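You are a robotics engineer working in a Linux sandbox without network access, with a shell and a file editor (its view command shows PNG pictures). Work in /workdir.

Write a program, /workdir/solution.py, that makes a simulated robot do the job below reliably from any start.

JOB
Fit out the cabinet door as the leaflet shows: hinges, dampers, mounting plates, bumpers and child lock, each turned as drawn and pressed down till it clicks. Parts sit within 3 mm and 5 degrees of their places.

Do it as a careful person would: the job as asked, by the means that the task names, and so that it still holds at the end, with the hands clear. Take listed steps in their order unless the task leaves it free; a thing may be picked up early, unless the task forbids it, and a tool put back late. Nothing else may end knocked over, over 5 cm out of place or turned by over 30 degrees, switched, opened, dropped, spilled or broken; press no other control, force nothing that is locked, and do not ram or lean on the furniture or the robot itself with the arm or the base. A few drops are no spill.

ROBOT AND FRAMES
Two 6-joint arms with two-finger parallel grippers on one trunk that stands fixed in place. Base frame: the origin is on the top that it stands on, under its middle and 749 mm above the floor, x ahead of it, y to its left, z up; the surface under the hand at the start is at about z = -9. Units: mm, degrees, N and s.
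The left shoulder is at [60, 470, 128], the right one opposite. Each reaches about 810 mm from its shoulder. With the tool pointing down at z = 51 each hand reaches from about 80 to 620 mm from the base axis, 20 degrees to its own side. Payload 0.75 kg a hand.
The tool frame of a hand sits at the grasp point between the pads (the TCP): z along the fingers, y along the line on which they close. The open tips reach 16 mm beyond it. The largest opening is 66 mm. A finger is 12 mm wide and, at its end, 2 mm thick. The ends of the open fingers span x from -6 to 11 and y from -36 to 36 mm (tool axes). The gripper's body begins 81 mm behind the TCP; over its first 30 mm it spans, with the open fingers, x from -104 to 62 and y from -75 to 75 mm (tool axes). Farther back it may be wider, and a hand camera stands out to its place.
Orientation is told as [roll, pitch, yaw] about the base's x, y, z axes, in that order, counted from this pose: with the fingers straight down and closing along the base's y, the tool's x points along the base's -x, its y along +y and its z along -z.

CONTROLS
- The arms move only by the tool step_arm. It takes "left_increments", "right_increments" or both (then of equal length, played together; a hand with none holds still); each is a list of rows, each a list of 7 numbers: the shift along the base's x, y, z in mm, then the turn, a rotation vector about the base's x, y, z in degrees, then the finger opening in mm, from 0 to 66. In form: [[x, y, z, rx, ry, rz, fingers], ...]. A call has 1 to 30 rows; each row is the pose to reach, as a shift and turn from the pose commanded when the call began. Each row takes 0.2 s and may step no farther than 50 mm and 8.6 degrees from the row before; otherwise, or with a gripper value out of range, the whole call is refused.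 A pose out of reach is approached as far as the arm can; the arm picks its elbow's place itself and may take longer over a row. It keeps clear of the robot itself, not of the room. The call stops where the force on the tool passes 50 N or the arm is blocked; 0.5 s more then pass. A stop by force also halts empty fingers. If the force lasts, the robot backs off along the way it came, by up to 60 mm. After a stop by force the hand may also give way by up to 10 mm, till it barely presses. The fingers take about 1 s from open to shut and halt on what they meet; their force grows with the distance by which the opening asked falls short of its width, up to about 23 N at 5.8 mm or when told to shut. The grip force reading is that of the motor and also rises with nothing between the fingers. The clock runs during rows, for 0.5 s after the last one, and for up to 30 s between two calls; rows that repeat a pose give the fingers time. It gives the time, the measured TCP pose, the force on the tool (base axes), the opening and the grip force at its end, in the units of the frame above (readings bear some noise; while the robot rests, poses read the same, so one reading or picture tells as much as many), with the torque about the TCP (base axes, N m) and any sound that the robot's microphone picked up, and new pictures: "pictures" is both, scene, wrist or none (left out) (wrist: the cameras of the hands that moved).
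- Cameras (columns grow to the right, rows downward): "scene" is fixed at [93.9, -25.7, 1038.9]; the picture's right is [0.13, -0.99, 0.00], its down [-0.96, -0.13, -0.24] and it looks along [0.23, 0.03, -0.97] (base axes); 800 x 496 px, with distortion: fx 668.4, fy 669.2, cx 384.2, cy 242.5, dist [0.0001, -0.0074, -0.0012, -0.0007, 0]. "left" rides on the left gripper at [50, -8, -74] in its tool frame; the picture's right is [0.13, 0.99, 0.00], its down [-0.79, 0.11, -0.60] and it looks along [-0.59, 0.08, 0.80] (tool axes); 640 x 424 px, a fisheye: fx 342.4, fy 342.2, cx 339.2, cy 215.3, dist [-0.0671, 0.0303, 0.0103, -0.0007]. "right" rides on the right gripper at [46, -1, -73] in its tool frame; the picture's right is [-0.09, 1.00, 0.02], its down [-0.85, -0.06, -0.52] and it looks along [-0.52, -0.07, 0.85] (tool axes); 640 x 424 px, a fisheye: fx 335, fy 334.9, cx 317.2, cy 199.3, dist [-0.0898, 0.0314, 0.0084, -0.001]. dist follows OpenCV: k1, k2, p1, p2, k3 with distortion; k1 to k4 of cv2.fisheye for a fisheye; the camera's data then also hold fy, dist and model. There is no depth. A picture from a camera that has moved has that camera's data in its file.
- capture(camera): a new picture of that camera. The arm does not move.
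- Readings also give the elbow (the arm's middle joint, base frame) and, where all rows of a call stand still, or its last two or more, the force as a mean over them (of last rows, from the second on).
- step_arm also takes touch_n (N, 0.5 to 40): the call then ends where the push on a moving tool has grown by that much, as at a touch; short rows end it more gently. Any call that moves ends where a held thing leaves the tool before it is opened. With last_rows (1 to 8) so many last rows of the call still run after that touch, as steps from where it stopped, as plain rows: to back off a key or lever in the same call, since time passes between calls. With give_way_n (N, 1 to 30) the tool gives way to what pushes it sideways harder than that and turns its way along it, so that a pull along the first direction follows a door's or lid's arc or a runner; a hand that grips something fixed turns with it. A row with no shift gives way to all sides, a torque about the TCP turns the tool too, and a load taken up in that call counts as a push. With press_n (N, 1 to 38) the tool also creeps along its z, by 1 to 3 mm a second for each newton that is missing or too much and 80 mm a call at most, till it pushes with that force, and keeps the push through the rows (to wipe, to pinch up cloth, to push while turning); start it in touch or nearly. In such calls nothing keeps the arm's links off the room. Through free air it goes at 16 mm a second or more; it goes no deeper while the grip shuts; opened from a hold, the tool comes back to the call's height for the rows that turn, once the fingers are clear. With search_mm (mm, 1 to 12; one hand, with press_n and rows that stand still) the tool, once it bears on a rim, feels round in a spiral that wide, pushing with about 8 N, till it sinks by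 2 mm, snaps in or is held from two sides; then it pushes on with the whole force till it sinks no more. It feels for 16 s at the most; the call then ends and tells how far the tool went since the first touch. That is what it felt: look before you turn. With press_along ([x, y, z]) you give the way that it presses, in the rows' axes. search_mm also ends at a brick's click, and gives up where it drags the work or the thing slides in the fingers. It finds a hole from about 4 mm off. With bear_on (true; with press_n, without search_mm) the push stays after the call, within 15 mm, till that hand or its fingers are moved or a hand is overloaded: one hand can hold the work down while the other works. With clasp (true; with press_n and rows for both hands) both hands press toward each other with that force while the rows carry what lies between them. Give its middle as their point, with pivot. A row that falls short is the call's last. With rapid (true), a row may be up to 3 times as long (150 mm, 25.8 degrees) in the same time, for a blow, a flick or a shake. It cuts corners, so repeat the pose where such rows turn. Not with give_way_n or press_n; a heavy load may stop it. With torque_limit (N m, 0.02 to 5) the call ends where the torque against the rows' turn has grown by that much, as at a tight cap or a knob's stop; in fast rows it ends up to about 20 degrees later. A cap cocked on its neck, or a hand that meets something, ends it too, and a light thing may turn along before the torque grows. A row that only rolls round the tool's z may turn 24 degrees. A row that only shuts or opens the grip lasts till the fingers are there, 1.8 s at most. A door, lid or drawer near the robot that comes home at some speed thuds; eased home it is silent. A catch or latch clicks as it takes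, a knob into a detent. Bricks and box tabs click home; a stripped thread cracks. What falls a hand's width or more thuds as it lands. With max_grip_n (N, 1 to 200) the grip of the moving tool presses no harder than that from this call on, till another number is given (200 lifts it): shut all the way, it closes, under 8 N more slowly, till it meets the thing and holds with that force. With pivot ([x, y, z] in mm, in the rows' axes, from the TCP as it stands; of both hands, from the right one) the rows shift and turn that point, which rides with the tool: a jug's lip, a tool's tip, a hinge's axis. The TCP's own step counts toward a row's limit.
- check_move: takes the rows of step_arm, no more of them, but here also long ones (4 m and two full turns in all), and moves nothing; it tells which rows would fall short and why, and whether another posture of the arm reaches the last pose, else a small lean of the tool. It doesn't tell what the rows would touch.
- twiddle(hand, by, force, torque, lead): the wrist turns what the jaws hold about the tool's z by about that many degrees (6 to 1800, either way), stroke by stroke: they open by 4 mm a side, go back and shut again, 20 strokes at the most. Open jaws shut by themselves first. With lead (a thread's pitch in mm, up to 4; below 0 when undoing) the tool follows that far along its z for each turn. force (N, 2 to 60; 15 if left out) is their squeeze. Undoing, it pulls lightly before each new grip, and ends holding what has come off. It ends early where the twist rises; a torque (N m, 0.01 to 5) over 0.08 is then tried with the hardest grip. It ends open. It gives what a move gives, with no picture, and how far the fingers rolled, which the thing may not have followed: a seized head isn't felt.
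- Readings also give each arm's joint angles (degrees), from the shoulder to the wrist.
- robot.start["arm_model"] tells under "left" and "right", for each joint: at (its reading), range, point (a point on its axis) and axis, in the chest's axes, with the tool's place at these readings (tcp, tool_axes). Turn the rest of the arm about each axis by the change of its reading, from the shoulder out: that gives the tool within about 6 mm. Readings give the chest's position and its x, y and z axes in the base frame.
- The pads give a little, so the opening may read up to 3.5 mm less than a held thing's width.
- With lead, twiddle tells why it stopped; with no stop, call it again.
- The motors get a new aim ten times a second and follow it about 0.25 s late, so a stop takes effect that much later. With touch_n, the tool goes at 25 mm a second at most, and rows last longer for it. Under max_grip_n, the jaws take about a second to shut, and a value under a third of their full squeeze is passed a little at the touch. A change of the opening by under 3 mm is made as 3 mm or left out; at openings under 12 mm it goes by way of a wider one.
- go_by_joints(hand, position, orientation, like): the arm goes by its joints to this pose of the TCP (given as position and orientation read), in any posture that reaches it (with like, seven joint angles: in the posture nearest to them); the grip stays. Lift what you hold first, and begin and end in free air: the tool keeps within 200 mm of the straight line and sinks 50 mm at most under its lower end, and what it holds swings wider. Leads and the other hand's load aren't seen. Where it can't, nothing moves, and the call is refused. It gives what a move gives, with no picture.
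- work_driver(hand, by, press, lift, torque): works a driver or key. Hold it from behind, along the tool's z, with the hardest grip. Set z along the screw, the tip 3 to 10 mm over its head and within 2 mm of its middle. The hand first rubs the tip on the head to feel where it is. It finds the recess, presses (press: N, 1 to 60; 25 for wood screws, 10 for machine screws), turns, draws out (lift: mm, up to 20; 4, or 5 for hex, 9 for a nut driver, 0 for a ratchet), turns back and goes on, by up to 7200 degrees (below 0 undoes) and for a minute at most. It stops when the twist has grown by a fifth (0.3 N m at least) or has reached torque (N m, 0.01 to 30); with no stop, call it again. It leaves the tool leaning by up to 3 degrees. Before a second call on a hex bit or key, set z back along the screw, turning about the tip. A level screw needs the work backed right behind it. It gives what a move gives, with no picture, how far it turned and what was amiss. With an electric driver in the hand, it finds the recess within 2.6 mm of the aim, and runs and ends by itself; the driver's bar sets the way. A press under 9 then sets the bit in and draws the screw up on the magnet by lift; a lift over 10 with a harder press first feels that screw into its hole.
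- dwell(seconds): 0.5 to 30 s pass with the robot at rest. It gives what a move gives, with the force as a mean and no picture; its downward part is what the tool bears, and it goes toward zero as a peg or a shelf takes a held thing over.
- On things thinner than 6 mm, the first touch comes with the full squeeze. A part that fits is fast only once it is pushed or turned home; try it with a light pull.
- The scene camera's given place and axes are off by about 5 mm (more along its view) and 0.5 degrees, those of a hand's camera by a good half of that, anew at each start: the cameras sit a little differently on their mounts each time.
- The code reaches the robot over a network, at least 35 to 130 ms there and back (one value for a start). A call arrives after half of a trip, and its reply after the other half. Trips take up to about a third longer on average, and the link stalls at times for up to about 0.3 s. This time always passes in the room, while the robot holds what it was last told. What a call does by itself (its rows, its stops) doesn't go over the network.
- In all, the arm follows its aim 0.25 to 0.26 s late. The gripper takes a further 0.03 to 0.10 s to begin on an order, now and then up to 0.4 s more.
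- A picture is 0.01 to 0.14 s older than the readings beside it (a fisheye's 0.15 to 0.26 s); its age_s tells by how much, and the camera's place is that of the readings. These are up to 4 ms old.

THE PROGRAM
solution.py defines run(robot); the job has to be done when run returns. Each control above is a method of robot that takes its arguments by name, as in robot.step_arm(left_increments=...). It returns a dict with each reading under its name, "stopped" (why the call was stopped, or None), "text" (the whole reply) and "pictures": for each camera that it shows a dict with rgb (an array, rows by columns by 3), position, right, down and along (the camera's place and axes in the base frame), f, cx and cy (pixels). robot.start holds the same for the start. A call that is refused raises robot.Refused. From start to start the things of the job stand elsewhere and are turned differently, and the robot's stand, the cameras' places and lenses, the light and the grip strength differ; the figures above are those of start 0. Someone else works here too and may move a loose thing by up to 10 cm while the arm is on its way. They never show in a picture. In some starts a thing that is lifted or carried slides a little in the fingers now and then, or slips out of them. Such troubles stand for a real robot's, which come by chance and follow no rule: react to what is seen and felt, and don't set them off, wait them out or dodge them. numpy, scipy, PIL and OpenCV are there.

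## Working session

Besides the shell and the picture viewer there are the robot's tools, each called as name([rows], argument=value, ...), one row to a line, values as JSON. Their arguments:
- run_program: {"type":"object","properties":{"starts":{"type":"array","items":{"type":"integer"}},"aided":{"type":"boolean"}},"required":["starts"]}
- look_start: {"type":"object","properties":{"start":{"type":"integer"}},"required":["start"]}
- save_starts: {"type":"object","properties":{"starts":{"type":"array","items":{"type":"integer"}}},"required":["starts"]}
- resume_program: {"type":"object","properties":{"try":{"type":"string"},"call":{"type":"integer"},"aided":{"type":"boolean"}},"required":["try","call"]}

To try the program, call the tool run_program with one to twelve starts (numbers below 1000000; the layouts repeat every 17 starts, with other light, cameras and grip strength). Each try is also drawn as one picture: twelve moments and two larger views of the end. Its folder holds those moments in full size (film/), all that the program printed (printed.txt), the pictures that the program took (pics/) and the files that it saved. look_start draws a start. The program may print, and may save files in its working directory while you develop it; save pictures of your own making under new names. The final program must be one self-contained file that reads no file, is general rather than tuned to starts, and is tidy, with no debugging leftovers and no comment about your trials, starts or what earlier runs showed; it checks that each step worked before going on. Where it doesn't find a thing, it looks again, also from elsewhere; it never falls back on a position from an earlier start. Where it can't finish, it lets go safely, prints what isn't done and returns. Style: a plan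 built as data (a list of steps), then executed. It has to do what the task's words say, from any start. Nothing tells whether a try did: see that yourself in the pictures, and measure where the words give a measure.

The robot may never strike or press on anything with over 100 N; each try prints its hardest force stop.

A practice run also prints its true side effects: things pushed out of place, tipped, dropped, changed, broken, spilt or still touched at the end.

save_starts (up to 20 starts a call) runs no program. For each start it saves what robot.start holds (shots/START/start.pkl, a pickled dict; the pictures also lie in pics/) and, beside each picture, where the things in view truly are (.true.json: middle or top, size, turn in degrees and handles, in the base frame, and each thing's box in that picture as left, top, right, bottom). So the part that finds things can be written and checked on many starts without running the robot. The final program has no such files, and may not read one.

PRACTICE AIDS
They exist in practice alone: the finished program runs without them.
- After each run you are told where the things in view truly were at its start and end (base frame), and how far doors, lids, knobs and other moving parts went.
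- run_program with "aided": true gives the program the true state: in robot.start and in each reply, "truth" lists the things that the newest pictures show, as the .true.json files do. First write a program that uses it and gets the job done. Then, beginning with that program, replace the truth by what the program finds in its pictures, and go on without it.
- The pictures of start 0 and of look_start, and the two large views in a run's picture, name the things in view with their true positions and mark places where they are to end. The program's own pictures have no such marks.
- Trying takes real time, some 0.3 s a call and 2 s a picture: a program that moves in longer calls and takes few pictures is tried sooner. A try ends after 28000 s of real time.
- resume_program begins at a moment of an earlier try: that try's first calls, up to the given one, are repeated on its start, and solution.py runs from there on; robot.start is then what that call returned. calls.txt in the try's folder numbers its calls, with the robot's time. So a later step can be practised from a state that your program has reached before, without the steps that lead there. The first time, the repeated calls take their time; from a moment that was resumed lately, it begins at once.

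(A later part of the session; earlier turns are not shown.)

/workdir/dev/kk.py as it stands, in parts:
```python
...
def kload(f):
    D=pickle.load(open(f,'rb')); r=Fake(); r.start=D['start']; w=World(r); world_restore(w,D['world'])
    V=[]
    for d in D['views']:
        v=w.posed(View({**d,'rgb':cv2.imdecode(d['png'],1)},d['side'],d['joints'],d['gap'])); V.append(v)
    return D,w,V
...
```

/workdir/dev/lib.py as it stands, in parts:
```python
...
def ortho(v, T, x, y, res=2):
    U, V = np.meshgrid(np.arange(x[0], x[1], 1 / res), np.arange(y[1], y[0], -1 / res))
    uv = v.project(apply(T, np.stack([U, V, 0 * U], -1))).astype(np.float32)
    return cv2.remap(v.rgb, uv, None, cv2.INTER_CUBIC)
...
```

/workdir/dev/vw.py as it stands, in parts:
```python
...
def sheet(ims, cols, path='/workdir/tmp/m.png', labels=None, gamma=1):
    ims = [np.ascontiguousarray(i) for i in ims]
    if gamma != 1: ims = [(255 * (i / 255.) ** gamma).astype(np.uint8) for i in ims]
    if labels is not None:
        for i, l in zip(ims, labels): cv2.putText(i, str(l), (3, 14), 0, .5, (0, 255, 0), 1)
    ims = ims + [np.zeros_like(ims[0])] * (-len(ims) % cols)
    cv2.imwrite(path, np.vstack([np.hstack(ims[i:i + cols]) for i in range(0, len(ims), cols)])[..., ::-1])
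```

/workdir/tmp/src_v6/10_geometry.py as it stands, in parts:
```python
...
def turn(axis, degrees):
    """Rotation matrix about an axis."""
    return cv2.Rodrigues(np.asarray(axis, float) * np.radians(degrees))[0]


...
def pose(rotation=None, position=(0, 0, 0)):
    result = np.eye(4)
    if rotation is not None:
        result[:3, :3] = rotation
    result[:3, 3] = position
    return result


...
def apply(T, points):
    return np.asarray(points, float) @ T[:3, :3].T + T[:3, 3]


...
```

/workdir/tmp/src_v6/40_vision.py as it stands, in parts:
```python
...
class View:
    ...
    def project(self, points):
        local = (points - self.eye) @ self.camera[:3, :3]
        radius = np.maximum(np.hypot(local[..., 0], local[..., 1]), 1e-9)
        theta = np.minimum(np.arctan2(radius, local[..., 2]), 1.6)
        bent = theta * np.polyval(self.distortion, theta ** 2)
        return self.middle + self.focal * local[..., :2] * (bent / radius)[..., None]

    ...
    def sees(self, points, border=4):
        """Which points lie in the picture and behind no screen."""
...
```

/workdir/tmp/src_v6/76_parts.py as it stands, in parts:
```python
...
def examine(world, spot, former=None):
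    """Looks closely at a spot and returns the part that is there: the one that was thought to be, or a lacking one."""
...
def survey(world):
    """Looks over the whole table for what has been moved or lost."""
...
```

```bash
cd /workdir && ./lg 027_start309 '1,$' 170 | sed -n '/first mounting/,/second mounting/p' | head -40; echo; ./lg 027_start313 '1,$' 170 | sed -n '/second hinge/,/first damper/p' | head -45
```

```text
 971 668 ===== fit the first mounting plate 
 998 683 examine [306 -261 43.] plate 4 1 0.52/65/100 up [0 0 1.] off [0.1 0 0.4 0 0.3 0.1] 
 998 683 plan R11 (312,-259)up+0+0+1 t30^ o7 c0.7 > SEAT t30^ o7 c1.4 
1010 690 pick 0.57/22 [-0.1 0.2 0 0 -0.8 -0.1] 
1018 697 at [0.6 0.3 -0.8 0.1 0.2 -0.1] [6.9 3.4 -1.5] 
1019 698 shut [0.6 0.7 -1.3 0.1 0 -0.2] [7.7 5.3 -0.6] gap 10.1/10.8 
1022 701 load 0.67/23 [0.6 0.2 -0.3 -0.1 -1.8 -0.1] gap 10.1 {still 0.58/17}
1022 701 release R11 > SEAT t28^ o7 c1.5 
1026 702 TROUBLE the right arm stopped: stopped in row 9 (right hand): the held thing left the tool; the commanded pose is now the measured one {<heard: thud>}
1031 707 TROUBLE the plate has slipped out of the right hand 
1135 798 lacking [] 
1159 811 examine [247 -254 26.] plate 4 1 0.60/94/115 up [0 -0.9 0.4] off [0 0.7 -0.1 0.3 -0.2 0.1] 
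1159 811 plan R11 (264,-273)up+0-1+0 t16v o7 c0.6 > SEAT t50^ o7 c2.4 
1167 817 pick 0.59/23 [0.4 -0.7 0 -0.1 0 -0.2] 
1174 824 at [0.4 0.1 0 0.3 -0.1 0 ] [0.2 1.6 3.6] 
1175 825 shut [0.3 -1 1.6 0.2 -0.1 -0.2] [0.8 1.2 1.2] gap 10.1/10.8 
1178 826 TROUBLE the right arm stopped: stopped in row 8 (right hand): the held thing left the tool; the commanded pose is now the measured one 
1183 831 TROUBLE the plate has slipped out of the right hand 
1298 934 lacking [] 
1325 947 examine [264 -241 26.] plate 4 1 0.60/99/120 up [0 -0.9 0.4] off [-0.3 -2 1.4 -5.2 0.6 -0.2] 
1325 947 plan R11 (284,-257)up+0-1+0 t16v o7 c0.6 > SEAT t50^ o7 c2.4 
1339 954 pick 0.59/23 [0.7 -1 0 0 0.2 -0.1] 
1347 961 at [0.9 -0.5 0.5 -0.2 -0.1 0.3] [-0.1 1.2 4.4] 
1348 962 shut [-0.2 -1.2 1.6 0 -0.2 0.5] [-0.3 -0.7 1.2] gap 10.1/10.8 
1352 966 load 0.61/15 [0.1 -0.3 -0.8 0.1 1.2 -0.3] gap 10.1 {still 0.51/9}
1352 966 release R11 > SEAT t50^ o7 c2.6 
1361 970 load 0.63/17 [-0.1 0.3 0 -0.1 0.2 -0.2] gap 10.1 
1365 974 load 0.64/17 gap 10.1 
1372 982 gauge [0.3 0.2 -1.5] sight -0.97 [0.2 2 3.6] 
1381 990 tap [0 0.] [1.5 1.9 -0.2] [0.6 0.2 -0.2] [0.6 3.6 6.8] 
1388 997 tap [0 0.] [-1.3 0.5 -4.7] [-0.1 0.3 0 ] [1.2 1.3 4 ] 
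1399 1007 down [-0.9 0.3 5.5] [0.9 4.9 10 ] clicks 0 {0:34.8(-1.3,0.4) 0:30.5(-1.3,1.2) 0:26.2(-1.4,0.3) 0:21.3(-1.5,0.2) 0:15.8(-1.4,0.5) 0:10.8(-0.2,-0.3) 0:6.6(-0.3,0.
1432 1026 examine [228 166 69.] plate 4 1 0.54/54/80 up [0 0 1.] off [1.2 -0.7 -4.5 -0.6 -0.5 0.7] 
1444 1036 press left tilt 0 [-1.3 -0.4 1.1] [-1.1 2.8 9.9] clicks 1 {2:2.1 <heard: snap> 6:1.1}
1447 1038 ===== fit the second mounting plate 

 510 319 ===== fit the second hinge 
 539 334 examine [448 -222 45.] hinge 4 1 0.60/129/174 up [0 0 1.] off [0.3 0.1 0.7 0.3 0 0.1] 
 539 334 plan R19 (446,-222)up+0+0+1 t19^ o7 c0.3 > SEAT t19^ o7 c0.3 
 546 340 pick 0.63/31 [-0.3 0.1 0 -0.2 -0.5 0.1] 
 554 347 at [0.9 0.3 0.1 0.2 -0.1 0.2] [-0.3 1 3.1] 
 555 348 shut [1.2 0.5 0.7 0.2 0.2 0 ] [1.7 1.5 3.1] gap 18.6/19.0 
 558 349 TROUBLE the right arm stopped: stopped in row 8 (right hand): the held thing left the tool; the commanded pose is now the measured one 
 563 354 TROUBLE the hinge has slipped out of the right hand 
 680 447 lacking [] 
 710 460 examine [448 -222 45.] hinge 4 1 0.60/124/164 up [0 0 1.] off [0.1 0.4 -0.1 -0.1 0 0.1] 
 710 460 plan R19 (446,-222)up+0+0+1 t19^ o7 c0.4 > SEAT t19^ o7 c0.4 
 729 468 pick 0.61/30 [0 0 0 -0.4 0.3 -0.2] 
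 737 475 at [-0.8 0.2 -0.4 0.1 -0.1 -0.1] [-1.1 -0.4 1.2] 
 738 476 shut [0.2 0.3 0.1 -0.1 0.1 0.3] [0.1 0.6 2.5] gap 18.4/19.0 
 743 480 load 0.62/24 [5.1 0.3 -14.2 0.4 0.5 -0.4] gap 18.4 {still 0.22/-11}
 743 480 TROUBLE the hinge has slid in the fingers 
 744 482 load 0.62/24 gap 18.4 {still 0.62/24}
 744 482 release R19 > SEAT t20^ o7 c0.4 
 751 485 load 0.68/26 [1.3 -0.1 -4.4 0.7 -1.6 0.2] gap 18.4 
 751 485 TROUBLE the hinge has slid in the fingers 
 753 487 load 0.70/28 gap 18.4 {still 0.70/28}
 753 487 release R19 > SEAT t19^ o7 c1.1 
 756 490 load 0.68/27 gap 18.4 
 760 494 load 0.68/27 gap 18.4 
 769 502 gauge [-1.3 0.9 -1.2] sight -0.99 [1.7 1.4 4.5] 
 778 510 tap [0 0.] [-0.6 0.4 -4 ] [0.2 -0.1 -0.1] [1.4 1.8 2.7] 
 780 512 down [-1.4 -0.6 0.9] [-4.2 -7.1 0.7] clicks 0 {3:6.9(-0.2,-0.2) 3:0.9(0.7,-0.9)}
 804 528 examine [453 -40 43.] hinge 4 1 0.62/136/180 up [0 0 1.] off [-0.4 0.8 0 0.6 0.5 0.2] 
 821 540 press right tilt 10 [-0.9 -1.5 0.2] [2.2 3 5.3] clicks 1 {2:1.1 6:1.5 10:1.1 <heard: snap> 14:0.2}
 825 542 ===== fit the first damper 
```

```bash
cd /workdir && for r in runs/027*; do echo "$r taps $(grep -c ' tap ' $r/log.txt) gauges $(grep -c ' gauge ' $r/log.txt) snaps $(grep -o 'heard: snap' $r/log.txt | wc -l) pops $(grep -o 'heard:[^>]*pop' $r/log.txt | wc -l) presses $(grep -c ' press ' $r/log.txt) picks $(grep -c ' shut ' $r/log.txt) examine $(grep -c ' examine ' $r/log.txt)"; done; cat runs/027*/log.txt | grep -o 'heard: [^>]*' | sort | uniq -c
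```

```text
runs/027_start308 taps 10 gauges 9 snaps 9 pops 0 presses 9 picks 13 examine 24
runs/027_start309 taps 16 gauges 9 snaps 9 pops 0 presses 8 picks 15 examine 26
runs/027_start310 taps 20 gauges 9 snaps 9 pops 0 presses 9 picks 12 examine 29
runs/027_start311 taps 11 gauges 9 snaps 9 pops 0 presses 9 picks 13 examine 25
runs/027_start312 taps 15 gauges 10 snaps 9 pops 0 presses 9 picks 15 examine 26
runs/027_start313 taps 9 gauges 9 snaps 9 pops 0 presses 9 picks 14 examine 25
runs/027_start314 taps 17 gauges 9 snaps 9 pops 0 presses 9 picks 13 examine 27
runs/027_start315 taps 10 gauges 9 snaps 9 pops 0 presses 8 picks 16 examine 26
     72 heard: snap
      1 heard: thud
```

```bash
cd /workdir/dev && sed -n 1,30p kk.py; for r in ../runs/02[1-7]*; do s=${r##*start}; f=$(ls $r/k*survey.pkl 2>/dev/null | head -1); [ -n "$f" ] && echo -n "$((s % 17)):${r##*/} "; done
```

```text
from lib import *
class Fake: pass
def kload(f):
    D=pickle.load(open(f,'rb')); r=Fake(); r.start=D['start']; w=World(r); world_restore(w,D['world'])
    V=[]
    for d in D['views']:
        v=w.posed(View({**d,'rgb':cv2.imdecode(d['png'],1)},d['side'],d['joints'],d['gap'])); V.append(v)
    return D,w,V
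def kf(run,n): return glob.glob('/workdir/runs/%s/k%04d_*.pkl'%(run,n))[0]
def kshow(run,ns,n=330,cols=4):
    ims=[]
    for i in ns:
        D,w,V=kload(kf(run,i)); sh=w.shapes[D['kind']]
        for v in V:
            items=[(sh,D['pose'])]+([(sh,D['before'])] if 'before' in D else [])
            im=overlay(v,items,n,half=None if 'spot' not in D else max(45,sh.radius*2.2)); cv2.putText(im,str(i),(3,14),0,.5,(255,0,0)); ims.append(im)
    sheet(ims,cols)
if __name__=='__main__': kshow(sys.argv[1],[int(a) for a in sys.argv[2:]])
14:021_start133 2:021_start138 3:021_start139 11:021_start147 12:021_start148 15:021_start151 16:021_start152 1:021_start154 0:023_start153 3:023_start156 4:023_start157 5:023_start158 6:023_start159 9:023_start162 13:023_start166 0:024_start170 1:024_start171 8:024_start178 9:024_start179 10:024_start180 16:024_start186 0:024_start187 10:024_start197 1:025_start188 3:025_start190 6:025_start193 8:025_start195 12:025_start199 14:025_start201 0:025_start204 10:025_start214 2:027_start308 3:027_start309 4:027_start310 5:027_start311 6:027_start312 7:027_start313 8:027_start314 9:027_start315 
```

```bash
cd /workdir/dev && export OMP_NUM_THREADS=1 OPENBLAS_NUM_THREADS=1 && cat > lf.py <<'EOF'
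from kk import *
runs={}
for f in sorted(glob.glob('/workdir/runs/02[1-7]*/k*survey.pkl'))[::-1]:
    runs.setdefault(int(f.split('/')[-2].split('start')[1])%17, f)
ims=[]
for L in sorted(runs):
    D,w,V=kload(runs[L]); lf=w.fixtures[-1]; P=lf.shape.solids[0].points; lo,hi=P[:,1].min()+7,P[:,1].max()-7
    T=lf.pose@pose(turn(Y,-55))@pose(turn(Z,-90),(0,hi,0)); W=hi-lo
    x=(.74*W,1.02*W); y=(-5,125)
    G=apply(T,np.array([(a,b,0) for a in np.linspace(*x,8) for b in np.linspace(*y,8)]))
    V2=V+[v for f in glob.glob(os.path.dirname(runs[L])+'/k*examine.pkl') for v in kload(f)[2]]
    def q(v):
        s=v.sees(G).mean(); p=v.project(G).astype(np.float32)
        return s**6*cv2.contourArea(cv2.convexHull(p))*((v.eye-T[:3,3])@T[:3,2]>0)
    v=max(V2,key=q); im=cv2.resize(ortho(v,T,x,y,2),(220,250)); im=np.clip(im*(230/np.percentile(im,90)),0,255).astype(np.uint8); ims.append(im)
sheet(ims,6,labels=sorted(runs))
EOF
python3 lf.py
```

```text
(no output)
```

View /workdir/tmp/m.png

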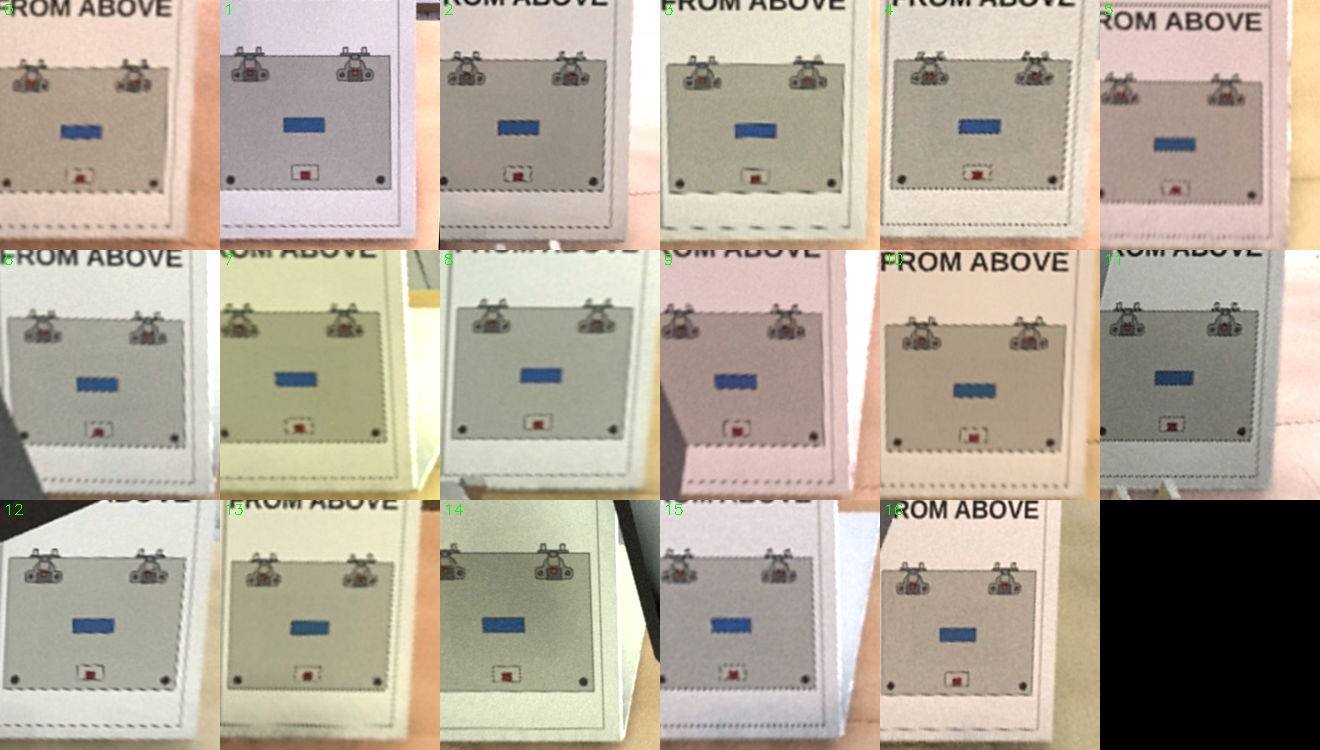

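run_program(starts=[316,317,318,319,320,321,322,324])

```text
start 316: the program ran to its end; ended at 2355 s after 1623 calls; force stops 0; side effects: none; picture: runs/028_start316/film.png
truly, at the start (base frame, mm): bored cabinet door middle [194.0, 27.0, 9.0], turned -98.0 degrees; cup hinge middle [350.0, 311.0, 48.0], turned -94.0 degrees; cup hinge middle [315.0, -230.0, 48.0], turned -92.0 degrees; hinge damper middle [400.0, 224.0, 9.0], turned -22.0 degrees; hinge damper middle [188.0, -331.0, 9.0], turned 171.0 degrees; mounting plate middle [296.0, 335.0, 47.0], turned 74.0 degrees; mounting plate middle [245.0, -288.0, 47.0], turned 104.0 degrees; door bumper middle [244.0, 412.0, 6.0], turned -14.0 degrees; door bumper middle [371.0, -283.0, 6.0], turned 24.0 degrees; child lock middle [179.0, -264.0, 36.0], turned -92.0 degrees; first hinge board middle [286.0, 314.0, 16.0], turned -93.0 degrees; second hinge board middle [252.0, -228.0, 16.0], turned -92.0 degrees
truly, at the end (base frame, mm): bored cabinet door middle [194.0, 27.0, 9.0], turned -98.0 degrees; cup hinge middle [293.0, 100.0, 45.0], turned -98.0 degrees; cup hinge middle [271.0, -69.0, 45.0], turned -97.0 degrees; hinge damper middle [283.0, 102.0, 26.0], turned -98.0 degrees; hinge damper middle [261.0, -68.0, 26.0], turned -98.0 degrees; mounting plate middle [317.0, 97.0, 65.0], turned -97.0 degrees; mounting plate middle [294.0, -72.0, 65.0], turned -97.0 degrees; door bumper middle [117.0, 164.0, 20.0], turned -134.0 degrees; door bumper middle [85.0, -85.0, 20.0], turned -16.0 degrees; child lock middle [114.0, 38.0, 33.0], turned -97.0 degrees; first hinge board middle [286.0, 314.0, 16.0], turned -93.0 degrees; second hinge board middle [251.0, -228.0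, 16.0], turned -92.0 degrees
fit the first bumper: the bumper is not where it was
fit the first bumper: the bumper has been moved
fit the first bumper: the bumper is not where it was
fit the first bumper: the bumper does not click
fit the first bumper: the bumper does not click
The door is fitted out.

start 317: the program ran to its end; ended at 1968 s after 1345 calls; force stops 0; side effects: none; picture: runs/028_start317/film.png
truly, at the start (base frame, mm): bored cabinet door middle [292.0, 25.0, 2.0], turned -92.0 degrees; cup hinge middle [379.0, 305.0, 44.0], turned -97.0 degrees; cup hinge middle [349.0, -267.0, 44.0], turned -107.0 degrees; hinge damper middle [309.0, 445.0, 2.0], turned 18.0 degrees; hinge damper middle [161.0, -212.0, 2.0], turned -109.0 degrees; mounting plate middle [326.0, 337.0, 42.0], turned 93.0 degrees; mounting plate middle [279.0, -258.0, 42.0], turned 85.0 degrees; door bumper middle [229.0, 272.0, 16.0], turned 110.0 degrees; door bumper middle [230.0, -338.0, -2.0], turned -52.0 degrees; child lock middle [198.0, -264.0, 31.0], turned -107.0 degrees; second hinge board middle [283.0, -247.0, 10.0], turned -107.0 degrees; first hinge board middle [311.0, 313.0, 10.0], turned -97.0 degrees
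truly, at the end (base frame, mm): bored cabinet door middle [292.0, 25.0, 2.0], turned -92.0 degrees; cup hinge middle [391.0, 113.0, 41.0], turned -92.0 degrees; cup hinge middle [384.0, -71.0, 41.0], turned -92.0 degrees; hinge damper middle [380.0, 114.0, 20.0], turned -92.0 degrees; hinge damper middle [373.0, -70.0, 20.0], turned -92.0 degrees; mounting plate middle [417.0, 112.0, 62.0], turned -92.0 degrees; mounting plate middle [410.0, -72.0, 62.0], turned -94.0 degrees; door bumper middle [196.0, 163.0, 13.0], turned -134.0 degrees; door bumper middle [187.0, -107.0, 13.0], turned -53.0 degrees; child lock middle [205.0, 28.0, 28.0], turned -92.0 degrees; first hinge board middle [311.0, 313.0, 10.0], turned -97.0 degrees; second hinge board middle [283.0, -247.0, 10.0], turned -107.0 degrees
fit the second mounting plate: the plate has slid in the fingers
fit the second bumper: the bumper has slid in the fingers
The door is fitted out.

start 318: the program ran to its end; ended at 1752 s after 1214 calls; force stops 0; side effects: none; picture: runs/028_start318/film.png
truly, at the start (base frame, mm): bored cabinet door middle [403.0, 64.0, 5.0], turned -82.0 degrees; cup hinge middle [361.0, 346.0, 46.0], turned -88.0 degrees; cup hinge middle [434.0, -216.0, 46.0], turned -83.0 degrees; hinge damper middle [288.0, 293.0, 24.0], turned 111.0 degrees; hinge damper middle [505.0, -194.0, 8.0], turned 131.0 degrees; mounting plate middle [277.0, 369.0, 45.0], turned 94.0 degrees; mounting plate middle [375.0, -270.0, 45.0], turned 91.0 degrees; door bumper middle [430.0, 346.0, 1.0], turned 71.0 degrees; door bumper middle [332.0, -126.0, 1.0], turned 41.0 degrees; child lock middle [295.0, -269.0, 34.0], turned -85.0 degrees; second hinge board middle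 [367.0, -222.0, 12.0], turned -85.0 degrees; first hinge board middle [293.0, 344.0, 12.0], turned -88.0 degrees
truly, at the end (base frame, mm): bored cabinet door middle [403.0, 64.0, 5.0], turned -82.0 degrees; cup hinge middle [485.0, 167.0, 43.0], turned -81.0 degrees; cup hinge middle [510.0, -13.0, 43.0], turned -83.0 degrees; hinge damper middle [475.0, 166.0, 23.0], turned -81.0 degrees; hinge damper middle [499.0, -14.0, 23.0], turned -82.0 degrees; mounting plate middle [510.0, 171.0, 64.0], turned -82.0 degrees; mounting plate middle [535.0, -10.0, 64.0], turned -83.0 degrees; door bumper middle [287.0, 183.0, 16.0], turned 55.0 degrees; door bumper middle [323.0, -81.0, 16.0], turned -59.0 degrees; child lock middle [318.0, 53.0, 31.0], turned -81.0 degrees; first hinge board middle [293.0, 344.0, 12.0], turned -88.0 degrees; second hinge board middle [366.0, -222.0, 12.0], turned -85.0 degrees
fit the first mounting plate: the plate has slid in the fingers
fit the second bumper: the bumper has slid in the fingers
The door is fitted out.

start 319: the program ran to its end; ended at 2195 s after 1419 calls; force stops 0; side effects: none; picture: runs/028_start319/film.png
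truly, at the start (base frame, mm): bored cabinet door middle [399.0, 99.0, 9.0], turned -80.0 degrees; cup hinge middle [406.0, 367.0, 52.0], turned -91.0 degrees; cup hinge middle [479.0, -162.0, 52.0], turned -77.0 degrees; hinge damper middle [312.0, 256.0, 9.0], turned 107.0 degrees; hinge damper middle [445.0, -293.0, 9.0], turned 91.0 degrees; mounting plate middle [349.0, 392.0, 50.0], turned 81.0 degrees; mounting plate middle [425.0, -199.0, 50.0], turned 103.0 degrees; door bumper middle [209.0, 351.0, 5.0], turned -1.0 degrees; door bumper middle [309.0, -298.0, 5.0], turned -54.0 degrees; child lock middle [266.0, -185.0, 12.0], turned 103.0 degrees; second hinge board middle [411.0, -175.0, 17.0], turned -79.0 degrees; door leaflet middle [638.0, 135.0, 123.0], turned -85.0 degrees; first hinge board middle [337.0, 368.0, 17.0], turned -91.0 degrees
truly, at the end (base frame, mm): bored cabinet door middle [399.0, 99.0, 9.0], turned -79.0 degrees; cup hinge middle [478.0, 208.0, 49.0], turned -80.0 degrees; cup hinge middle [512.0, 25.0, 49.0], turned -79.0 degrees; hinge damper middle [467.0, 206.0, 28.0], turned -80.0 degrees; hinge damper middle [501.0, 23.0, 28.0], turned -79.0 degrees; mounting plate middle [504.0, 213.0, 70.0], turned -80.0 degrees; mounting plate middle [538.0, 30.0, 70.0], turned -80.0 degrees; door bumper middle [274.0, 215.0, 21.0], turned -121.0 degrees; door bumper middle [324.0, -54.0, 21.0], turned -81.0 degrees; child lock middle [312.0, 83.0, 36.0], turned -79.0 degrees; first hinge board middle [337.0, 368.0, 17.0], turned -91.0 degrees; second hinge board middle [411.0, -176.0, 17.0], turned -79.0 degrees
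fit the second damper: the damper has slid in the fingers
The door is fitted out.

start 320: the program ran to its end; ended at 1923 s after 1288 calls; force stops 0; side effects: none; picture: runs/028_start320/film.png
truly, at the start (base frame, mm): bored cabinet door middle [292.0, 43.0, 9.0], turned -10.0 degrees; cup hinge middle [447.0, 277.0, 22.0], turned -145.0 degrees; cup hinge middle [403.0, -347.0, 10.0], turned 122.0 degrees; hinge damper middle [400.0, 290.0, 28.0], turned 0.0 degrees; hinge damper middle [253.0, -126.0, 12.0], turned -170.0 degrees; mounting plate middle [300.0, 331.0, 49.0], turned 155.0 degrees; mounting plate middle [309.0, -275.0, 49.0], turned 92.0 degrees; door bumper middle [243.0, 360.0, 6.0], turned -170.0 degrees; door bumper middle [158.0, -274.0, 6.0], turned -160.0 degrees; child lock middle [142.0, -320.0, 12.0], turned -92.0 degrees; first hinge board middle [355.0, 314.0, 17.0], turned -21.0 degrees; second hinge board middle [281.0, -240.0, 17.0], turned -83.0 degrees
truly, at the end (base frame, mm): bored cabinet door middle [292.0, 44.0, 9.0], turned -10.0 degrees; cup hinge middle [218.0, 152.0, 48.0], turned -9.0 degrees; cup hinge middle [397.0, 122.0, 48.0], turned -9.0 degrees; hinge damper middle [395.0, 111.0, 28.0], turned -10.0 degrees; hinge damper middle [216.0, 141.0, 28.0], turned -9.0 degrees; mounting plate middle [222.0, 177.0, 68.0], turned -9.0 degrees; mounting plate middle [401.0, 147.0, 68.0], turned -10.0 degrees; door bumper middle [407.0, -76.0, 20.0], turned -57.0 degrees; door bumper middle [145.0, -32.0, 20.0], turned 48.0 degrees; child lock middle [278.0, -41.0, 35.0], turned -9.0 degrees; first hinge board middle [355.0, 314.0, 17.0], turned -21.0 degrees; second hinge board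 middle [281.0, -240.0, 17.0], turned -83.0 degrees
fit the second mounting plate: the plate has slid in the fingers
The door is fitted out.

start 321: the program ran to its end; ended at 2016 s after 1364 calls; force stops 0; side effects: none; picture: runs/028_start321/film.png
truly, at the start (base frame, mm): bored cabinet door middle [341.0, 24.0, 3.0], turned -85.0 degrees; cup hinge middle [375.0, 290.0, 46.0], turned -87.0 degrees; cup hinge middle [472.0, -174.0, 16.0], turned -136.0 degrees; hinge damper middle [403.0, 403.0, 3.0], turned -107.0 degrees; hinge damper middle [264.0, -363.0, 3.0], turned -125.0 degrees; mounting plate middle [296.0, 351.0, 45.0], turned 80.0 degrees; mounting plate middle [346.0, -300.0, 45.0], turned 108.0 degrees; door bumper middle [445.0, 216.0, -1.0], turned -148.0 degrees; door bumper middle [405.0, -222.0, 12.0], turned -83.0 degrees; child lock middle [272.0, -286.0, 33.0], turned -85.0 degrees; second hinge board middle [349.0, -237.0, 11.0], turned -85.0 degrees; first hinge board middle [303.0, 286.0, 11.0], turned -87.0 degrees
truly, at the end (base frame, mm): bored cabinet door middle [340.0, 25.0, 3.0], turned -85.0 degrees; cup hinge middle [432.0, 128.0, 43.0], turned -86.0 degrees; cup hinge middle [447.0, -63.0, 43.0], turned -85.0 degrees; hinge damper middle [421.0, 128.0, 22.0], turned -85.0 degrees; hinge damper middle [436.0, -64.0, 22.0], turned -86.0 degrees; mounting plate middle [459.0, 130.0, 65.0], turned -86.0 degrees; mounting plate middle [474.0, -61.0, 65.0], turned -85.0 degrees; door bumper middle [224.0, 157.0, 14.0], turned -63.0 degrees; door bumper middle [247.0, -124.0, 14.0], turned 86.0 degrees; child lock middle [249.0, 17.0, 30.0], turned -85.0 degrees; first hinge board middle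 [303.0, 286.0, 11.0], turned -87.0 degrees; second hinge board middle [346.0, -238.0, 11.0], turned -85.0 degrees
fit the first mounting plate: the plate has slid in the fingers
The door is fitted out.

start 322: the program ran to its end; ended at 1879 s after 1299 calls; force stops 0; side effects: none; picture: runs/028_start322/film.png
truly, at the start (base frame, mm): bored cabinet door middle [328.0, 83.0, 10.0], turned -180.0 degrees; cup hinge middle [369.0, 341.0, 51.0], turned -79.0 degrees; cup hinge middle [410.0, -116.0, 20.0], turned 26.0 degrees; hinge damper middle [285.0, 451.0, 13.0], turned 173.0 degrees; hinge damper middle [363.0, -321.0, 10.0], turned -17.0 degrees; mounting plate middle [315.0, 379.0, 49.0], turned 97.0 degrees; mounting plate middle [309.0, -241.0, 49.0], turned 114.0 degrees; door bumper middle [301.0, 228.0, 7.0], turned -93.0 degrees; door bumper middle [309.0, -314.0, 7.0], turned -155.0 degrees; child lock middle [220.0, -268.0, 38.0], turned -82.0 degrees; second hinge board middle [288.0, -219.0, 18.0], turned -82.0 degrees; first hinge board middle [304.0, 332.0, 18.0], turned -82.0 degrees; door leaflet middle [582.0, -51.0, 123.0], turned -92.0 degrees
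truly, at the end (base frame, mm): bored cabinet door middle [327.0, 78.0, 10.0], turned -179.0 degrees; cup hinge middle [239.0, -16.0, 48.0], turned -179.0 degrees; cup hinge middle [417.0, -13.0, 48.0], turned -179.0 degrees; hinge damper middle [239.0, -5.0, 28.0], turned -179.0 degrees; hinge damper middle [417.0, -3.0, 28.0], turned -179.0 degrees; mounting plate middle [418.0, -38.0, 68.0], turned 180.0 degrees; mounting plate middle [240.0, -41.0, 68.0], turned -180.0 degrees; door bumper middle [195.0, 173.0, 21.0], turned -108.0 degrees; door bumper middle [456.0, 177.0, 21.0], turned 96.0 degrees; child lock middle [326.0, 163.0, 36.0], turned -179.0 degrees; first hinge board middle [304.0, 332.0, 18.0], turned -82.0 degrees; second hinge board middle [287.0, -219.0, 18.0], turned -82.0 degrees
fit the second damper: the damper has slid in the fingers
fit the first mounting plate: the plate does not go in
fit the first mounting plate: the plate has slid in the fingers
fit the first bumper: the bumper has slid in the fingers
The door is fitted out.

start 324: the program ran to its end; ended at 2523 s after 1770 calls; force stops 0; side effects: none; picture: runs/028_start324/film.png
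truly, at the start (base frame, mm): bored cabinet door middle [333.0, 44.0, 3.0], turned 173.0 degrees; cup hinge middle [366.0, 329.0, 42.0], turned -98.0 degrees; cup hinge middle [374.0, -216.0, 42.0], turned -103.0 degrees; hinge damper middle [421.0, 306.0, 3.0], turned -108.0 degrees; hinge damper middle [318.0, -155.0, 21.0], turned -130.0 degrees; mounting plate middle [321.0, 375.0, 41.0], turned 80.0 degrees; mounting plate middle [304.0, -220.0, 41.0], turned 84.0 degrees; door bumper middle [276.0, 445.0, 1.0], turned 79.0 degrees; door bumper middle [417.0, -104.0, 0.0], turned 173.0 degrees; child lock middle [169.0, -228.0, 6.0], turned 45.0 degrees; door leaflet middle [605.0, 39.0, 123.0], turned -93.0 degrees; second hinge board middle [313.0, -202.0, 10.0], turned -103.0 degrees; first hinge board middle [303.0, 338.0, 10.0], turned -98.0 degrees
truly, at the end (base frame, mm): bored cabinet door middle [333.0, 43.0, 3.0], turned 171.0 degrees; cup hinge middle [235.0, -32.0, 39.0], turned 172.0 degrees; cup hinge middle [403.0, -58.0, 39.0], turned 171.0 degrees; hinge damper middle [237.0, -22.0, 20.0], turned 170.0 degrees; hinge damper middle [405.0, -48.0, 20.0], turned 172.0 degrees; mounting plate middle [232.0, -56.0, 59.0], turned 172.0 degrees; mounting plate middle [400.0, -81.0, 59.0], turned 171.0 degrees; door bumper middle [470.0, 115.0, 14.0], turned -112.0 degrees; door bumper middle [224.0, 153.0, 14.0], turned -6.0 degrees; child lock middle [345.0, 122.0, 27.0], turned 171.0 degrees; first hinge board middle [303.0, 338.0, 10.0], turned -98.0 degrees; second hinge board middle [313.0, -202.0, 10.0], turned -103.0 degrees
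The door is fitted out.
```

```bash
cd /workdir && cat > st <<'EOF'
#!/bin/bash
for r in /workdir/runs/$1*; do echo "${r##*/} taps $(grep -c ' tap ' $r/log.txt) gauges $(grep -c ' gauge ' $r/log.txt) snaps $(grep -o 'heard: snap' $r/log.txt | wc -l) pops $(grep -o 'heard:[^>]*pop' $r/log.txt | wc -l) presses $(grep -c ' press ' $r/log.txt) picks $(grep -c ' shut ' $r/log.txt) examine $(grep -c ' examine ' $r/log.txt) surveys $(grep -c ' lacking ' $r/log.txt)"; done
EOF
chmod +x st; ./st 028; ./lg 028_start316 '1,$' 330 | sed -n '/first bumper/,/second bumper/p'
```

```text
028_start316 taps 14 gauges 9 snaps 9 pops 0 presses 11 picks 13 examine 33 surveys 3
028_start317 taps 19 gauges 9 snaps 9 pops 0 presses 9 picks 14 examine 25 surveys 1
028_start318 taps 16 gauges 10 snaps 9 pops 0 presses 8 picks 12 examine 22 surveys 1
028_start319 taps 16 gauges 10 snaps 9 pops 0 presses 9 picks 16 examine 27 surveys 1
028_start320 taps 17 gauges 9 snaps 9 pops 0 presses 7 picks 15 examine 24 surveys 1
028_start321 taps 12 gauges 9 snaps 9 pops 0 presses 8 picks 16 examine 27 surveys 1
028_start322 taps 31 gauges 10 snaps 9 pops 0 presses 8 picks 11 examine 21 surveys 1
028_start324 taps 19 gauges 9 snaps 9 pops 0 presses 9 picks 23 examine 34 surveys 1
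1238 854 ===== fit the first bumper 
1262 869 examine [277 353 33.] bumper 4 2 0.39/1/2 up [0 0.8 0.6] off [-0.3 -1.9 -0.8 -0.3 -70.2 -60.5] 
1262 869 TROUBLE the bumper is not where it was 
1390 968 examine [246 -258 29.] bumper 4 2 0.34/0/2 up [-0.1 0.2 1 ] 
1423 985 examine [240 410 6.] bumper 4 2 0.45/10/19 up [0 1 -0.] 
1423 985 lacking [] 
1446 999 examine [238 410 8.] bumper 4 2 0.45/9/16 up [0.1 1 0 ] off [-0.1 -0.5 0 0.1 0.7 7.2] 
1446 999 plan L~17 (237,410)up+0+1+0 t14v o4 c2.9 > (349,4)up+0+1+0 t5 o7 c1.5 | R13 t49v o7 c2.7 > SEAT t40^ o7 c1.6 
1471 1007 pick 0.13/-7 [-0.2 -0.6 0 0 0 0.5] 
1471 1007 TROUBLE the bumper has been moved 
1495 1021 examine [238 410 7.] bumper 4 2 0.00/0/0 up [0 0 1.] off [0 0 0.5 -79.5 -57.9 -62.2] 
1495 1021 TROUBLE the bumper is not where it was 
1648 1130 examine [292 462 6.] bumper 4 1 0.66/31/37 up [0 1 -0.] 
1648 1130 lacking [] 
1665 1142 examine [290 462 7.] bumper 4 1 0.65/29/33 up [0 1 -0.] off [0.1 0.3 0.1 0.3 -0.1 -4.5] 
1665 1142 plan L13 (290,462)up+0+1+0 t2 o7 c0.2 > (347,-11)up+0+1+0 t0 o7 c0.3 | R13 t49v o7 c2.7 > SEAT t40^ o7 c1.6 
1681 1150 pick 0.64/10 [0 0.2 0 0 0 0 ] 
1688 1157 at [0.6 -0.4 0.1 -0.1 0 0 ] [0.4 -1.1 2.7] 
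1689 1158 shut [1.2 -1 0 0.1 0.1 0 ] [-1.5 1.2 2.9] gap 11.2/13.1 
1692 1161 load 0.65/9 gap 11.2 {still 0.65/9}
1692 1161 release L12 > (349,4)up+0+1+0 t0 o7 c0.3 | R13 t49v o7 c2.7 > SEAT t40^ o7 c1.6 
1705 1165 load 0.68/10 gap 11.2 
1708 1168 load 0.67/9 gap 11.2 
1715 1175 down [-0.6 0.7 0.3] [-4.9 8.2 6 ] clicks 0 
1744 1192 examine [349 4 7.] bumper 4 1 0.69/33/35 up [0 1 -0.] off [-0.4 0 0 1 1.4 1.5] 
1744 1192 plan R13 (348,4)up+0-1+0 t51v o7 c3.1 > SEAT t40^ o7 c1.6 
1766 1201 pick 0.75/12 [0.3 -1.2 0 0.1 0.1 -0.2] 
1774 1208 at [0.1 0.6 -0.1 -0.4 0.1 0 ] [-6 -6.1 2.6] 
1776 1209 shut [0 -0.6 0.6 0 -0.1 0.1] [-0.9 -3 1.6] gap 11.1/13.1 
1779 1212 load hidden 21 21 
1779 1212 release R12 > SEAT t39^ o7 c2.0 
1790 1216 load hidden 21 21 
1793 1219 load hidden 21 21 
1799 1226 gauge [-0.1 0.9 0.8] sight -0.99 [-0.7 -1.2 3.4] 
1807 1234 tap [0 0.] [0.1 0.4 -0.2] [-0.2 0 -0.1] [0.9 -4.1 7.4] 
1814 1241 tap [-0.2 -0.5] [-1.3 1.2 -1 ] [-0.2 0.3 0 ] [0.8 0.1 5 ] 
1822 1248 tap [0 -0.5] [-1.2 0.8 -4.6] [0 0 0.1] [0.1 2 3.4] 
1824 1250 down [-1.9 1 -0.1] [-2 -5.9 4 ] clicks 0 {3:2.4(-0.0,-1.1) 3:-0.1(0.5,-1.2)}
1855 1268 examine [114 161 21.] bumper 4 1 0.76/24/25 up [0 0 1.] off [-1.2 1.4 -0.2 2.6 2.9 140.5] {<heard: snap> }
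1886 1293 press left tilt 0 [-1.4 1 0.5] [-1.5 3.8 43.5] clicks 0 {2:0.4 6:0.4 10:0.3 14:0.3 18:0.4 22:0.4(-0.3,0.1) 26:0.5(-0.3,0.1) 30:0.5(-0.4,0.1) 34:0.5(-0.4,0.2) 38:0.5(-0.6,0.1) 42:0.4(-0.6,0.2) 46:0.5(-0.6,0.3)}
1890 1295 TROUBLE the bumper does not click 
1907 1308 examine [113 161 20.] bumper 4 1 0.75/24/25 up [0 0 1.] off [-0.1 0 0.2 -0.4 0.9 0.2] 
1937 1332 press left tilt 0 [-0.2 1.7 0.5] [-1.9 -0.6 43.3] clicks 0 {2:0.5 6:0.5 10:0.5 14:0.5 18:0.4 22:0.4(-0.1,0.2) 26:0.5(-0.1,0.2) 30:0.5(-0.1,0.2) 34:0.5(-0.2,0.3) 38:0.5(-0.1,0.3) 42:0.5(-0.1,0.3) 46:0.5(-0.3,0.4)}
1942 1334 TROUBLE the bumper does not click 
1957 1346 examine [114 162 21.] bumper 4 1 0.76/25/25 up [0 0 1.] off [0 0 -0.2 0.4 0 2.7] 
1987 1371 press left tilt 0 [0.2 1.2 0.3] [-1.1 -4.3 43.2] clicks 0 {2:0.3 6:0.3 10:0.3 14:0.3 18:0.3 22:0.3(-0.2,-0.0) 26:0.3(-0.2,-0.0) 30:0.3(-0.3,0.1) 34:0.3(-0.3,0.1) 38:0.3(-0.3,0.1) 42:0.3(-0.4,0.1) 46:0.3(-0.4,0.1) 50:0.3(-0.5,0.1)}
1992 1373 ===== fit the second bumper 
```

```bash
cd /workdir && ./lg 028_start324 '1,$' 230 | grep "=====\| plan \| release \| shut " | cut -c1-210 | sed -n '1,70p'
```

```text
 0 0 ===== find the door and its parts 
 291 188 ===== fit the first hinge 
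 320 202 plan R17 (368,-213)up+0+0+1 t10^ o7 c0.2 > SEAT t9^ o7 c0.3 
 339 217 shut [-0.5 0 0.3 0 -0.1 0 ] [1.4 0.7 2.2] gap 16.6/16.8 
 342 220 release R18 > SEAT t9^ o7 c0.3 
 424 279 ===== fit the second hinge 
 449 293 plan L17 (356,332)up+0+0+1 t0 o7 c0.2 > SEAT t0 o7 c0.4 
 468 307 shut [1.4 0.4 1.5 0 0.2 0 ] [-2.4 1.6 1.9] gap 16.5/16.8 
 471 310 release L18 > SEAT t0 o7 c0.4 
 566 370 ===== fit the first damper 
 592 384 plan L22 (418,307)up+0+1+0 t10^ o7 c0.2 > (144,181)up+0+1+0 t9^ o7 c0.4 | R22 t39^ o7 c1.1 > SEAT t50v o7 c3.6 
 612 398 shut [0.6 -0.1 2.6 0.1 0.3 -0.1] [4.1 -2.2 3.8] gap 21.6/22.5 
 616 401 release L23 > (144,185)up+0+1+0 t10^ o7 c0.4 | R22 t39^ o7 c1.1 > SEAT t50v o7 c3.6 
 665 433 plan R22 (312,-152)up+0+0+1 t1 o7 c0.2 > SEAT t0 o7 c0.5 
 684 448 shut [-0.2 0.3 0.6 -0.3 0 0.2] [-0.9 0.5 2.3] gap 21.6/22.5 
 688 452 release R23 > SEAT t0 o7 c0.5 
 770 507 ===== fit the second damper 
 788 520 plan R22 (144,182)up+0+1+0 t41^ o7 c1.3 > SEAT t50v o7 c4.8 
 815 537 shut [0 -0.6 0.8 0.1 -0.1 0 ] [-1.4 -10.5 1.3] gap 21.6/22.5 
 818 540 release R23 > SEAT t50v o7 c4.7 
 918 611 ===== fit the first mounting plate 
 941 624 plan R7 (306,-218)up+0+0+1 t9^ o7 c0.2 > SEAT t10^ o7 c0.3 
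 961 640 shut [0.7 0.6 0.6 0.1 0.4 0.1] [1.8 0 1.3] gap 6.6/7.0 
 965 643 release R8 > SEAT t10^ o7 c0.3 
1041 706 ===== fit the second mounting plate 
1064 719 plan L7 (318,376)up+0+0+1 t10^ o7 c0.2 > SEAT t10^ o7 c0.4 
1085 734 shut [0 0.2 -0.6 0.1 -0.1 0.1] [0.8 -0.4 3.1] gap 6.5/7.0 
1088 737 release L8 > SEAT t10^ o7 c0.4 
1188 803 ===== fit the first bumper 
1211 818 plan R13 (412,-101)up+0+1+0 t14^ o7 c0.2 > (135,60)up+0+1+0 t9^ o7 c0.3 | L13 t39v o7 c1.7 > SEAT t49^ o7 c2.7 
1237 833 shut [-0.2 -0.8 0.1 0.1 0.1 0.2] [-1 -1.3 1.8] gap 11.3/13.0 
1240 836 release R12 > (135,56)up+0+1+0 t10^ o7 c0.3 | L13 t39v o7 c1.7 > SEAT t49^ o7 c2.7 
1293 868 plan L13 (267,446)up+0+0-1 t40^ o7 c1.7 > (422,198)up+0+1+0 t49v o7 c2.9 | L13 t39v o7 c1.7 > SEAT t49^ o7 c2.7 
1313 884 shut [-0.3 0.3 0.6 0.1 -0.1 0.1] [0.9 1.5 2.7] gap 11.4/13.0 
1316 887 release L12 > (244,348)up+0+0-1 t39^ o7 c2.5 | L13 t39^ o7 c1.9 > (422,198)up+0+1+0 t49v o7 c2.9 | L13 t39v o7 c1.7 > SEAT t49^ o7 c2.7 
1356 917 plan L13 (243,347)up+0+0-1 t48^ o7 c2.6 > (421,197)up+0+1+0 t40v o7 c1.9 | L13 t49v o7 c2.7 > SEAT t40^ o7 c1.5 
1381 933 shut [0 -0.1 1.2 -0.2 0.2 0.2] [2.7 1.8 3.5] gap 11.6/13.0 
1384 936 release anywhere (329,43)up+0-1-1 t0 o7 c0.4 
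1425 968 plan L13 (332,51)up+0+0-1 t48^ o7 c2.4 > (421,197)up+0+1+0 t40v o7 c1.9 | L13 t49v o7 c2.7 > SEAT t40^ o7 c1.5 
1452 984 shut [-0.6 -1.1 0 0 -0.2 0.2] [-5.2 4.2 2 ] gap 11.6/13.0 
1455 987 release anywhere (323,43)up+0-1-1 t0 o7 c0.4 
1491 1016 plan L13 (329,48)up+0+0-1 t48^ o7 c2.7 > (421,197)up+0+1+0 t40v o7 c1.9 | L13 t49v o7 c2.7 > SEAT t40^ o7 c1.5 
1519 1032 shut [0.5 0 0.8 0.3 -0.1 0.2] [-4 3.1 3.3] gap 11.6/13.0 
1522 1035 release anywhere (323,43)up+0-1-1 t0 o7 c0.4 
1558 1064 plan L13 (331,47)up+0+0-1 t49^ o7 c2.5 > (421,197)up+0+1+0 t40v o7 c1.9 | L13 t49v o7 c2.7 > SEAT t40^ o7 c1.5 
1585 1080 shut [0.4 0 0.5 0.1 0.3 -0.6] [-5.6 5.4 2.4] gap 11.6/13.0 
1589 1084 release anywhere (327,43)up+0-1-1 t0 o7 c0.4 
1624 1113 plan L13 (331,51)up+0+0-1 t48^ o7 c2.6 > (421,197)up+0+1+0 t40v o7 c1.9 | L13 t49v o7 c2.7 > SEAT t40^ o7 c1.5 
1651 1128 shut [0.1 0.2 -0.7 0.1 0 0.1] [-3.5 3.3 2 ] gap 11.4/13.0 
1654 1131 release anywhere (325,43)up+0-1-1 t0 o7 c0.4 
1691 1162 plan L13 (333,47)up+0+0-1 t47v o7 c3.1 > (422,198)up+0+1+0 t40^ o7 c1.5 | L13 t39v o7 c1.7 > SEAT t50^ o7 c2.7 
1715 1176 shut [-0.7 1.2 1 -0.2 -0.4 -0.1] [-2.2 5.9 3.6] gap 11.3/13.0 
1718 1179 release L12 > (422,198)up+0+0-1 t50v o7 c3.5 | L13 t39^ o7 c1.9 > (422,198)up+0+1+0 t49v o7 c2.9 | L13 t39v o7 c1.7 > SEAT t50^ o7 c2.7 
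1765 1209 plan L13 (420,197)up+0+0-1 t48v o7 c2.8 > (422,198)up+0+1+0 t40^ o7 c1.5 | L13 t39v o7 c1.7 > SEAT t50^ o7 c2.7 
1789 1224 shut [1.1 -0.6 0.2 -0.1 0 -0.2] [4.5 0 1.7] gap 11.4/13.0 
1792 1227 release L12 > (422,196)up+0+0-1 t49v o7 c4.7 | L13 t39^ o7 c1.9 > (422,196)up+0+1+0 t49v o7 c2.9 | L13 t39v o7 c1.7 > SEAT t50^ o7 c2.7 
1829 1255 plan L13 (422,194)up+0+0-1 t50v o7 c2.9 > (422,198)up+0+1+0 t40^ o7 c1.5 | L13 t39v o7 c1.7 > SEAT t50^ o7 c2.7 
1854 1270 shut [0.3 -0.5 0.5 0 -0.2 -0.2] [2.3 -0.2 2.6] gap 11.7/13.0 
1857 1273 release L13 > (422,196)up+0+0-1 t50v o7 c4.0 | L13 t39^ o7 c1.9 > (422,196)up+0+1+0 t49v o7 c2.9 | L13 t39v o7 c1.7 > SEAT t50^ o7 c2.7 
1895 1301 plan L13 (421,198)up+0+0-1 t49v o7 c2.8 > (422,198)up+0+1+0 t40^ o7 c1.5 | L13 t39v o7 c1.7 > SEAT t50^ o7 c2.7 
1918 1316 shut [0.5 -0.8 0.5 0.1 0.1 -0.3] [-1.4 0.2 2.6] gap 11.6/13.0 
1922 1319 release L13 > (320,202)up+0+0-1 t49v o7 c4.3 | L13 t39^ o7 c1.8 > (422,196)up+0+1+0 t49v o7 c2.9 | L13 t39v o7 c1.7 > SEAT t50^ o7 c2.7 
1969 1349 plan L13 (321,198)up+0+0-1 t39^ o7 c1.9 > (422,198)up+0+1+0 t49v o7 c2.9 | L13 t39v o7 c1.7 > SEAT t50^ o7 c2.7 
1994 1365 shut [-0.8 -0.6 0.9 0.1 0.1 -0.1] [1.5 -0.6 1.4] gap 11.6/13.0 
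1997 1368 release L13 > (424,198)up+0+1+0 t52v o3 c7.8 | L13 t39v o7 c1.8 > SEAT t50^ o7 c2.7 
2039 1396 plan L13 (417,199)up+0+1+0 t40v o7 c2.0 > SEAT t50^ o7 c2.7 
2057 1410 shut [0 0.2 0.1 0.1 0 -0.2] [5.5 -6.7 0 ] gap 11.3/13.0 
2061 1413 release L12 > SEAT t50^ o7 c2.8 
2152 1488 ===== fit the second bumper 
2171 1501 plan L13 (137,61)up+0-1+0 t42v o7 c2.6 > SEAT t50^ o7 c2.7 
```

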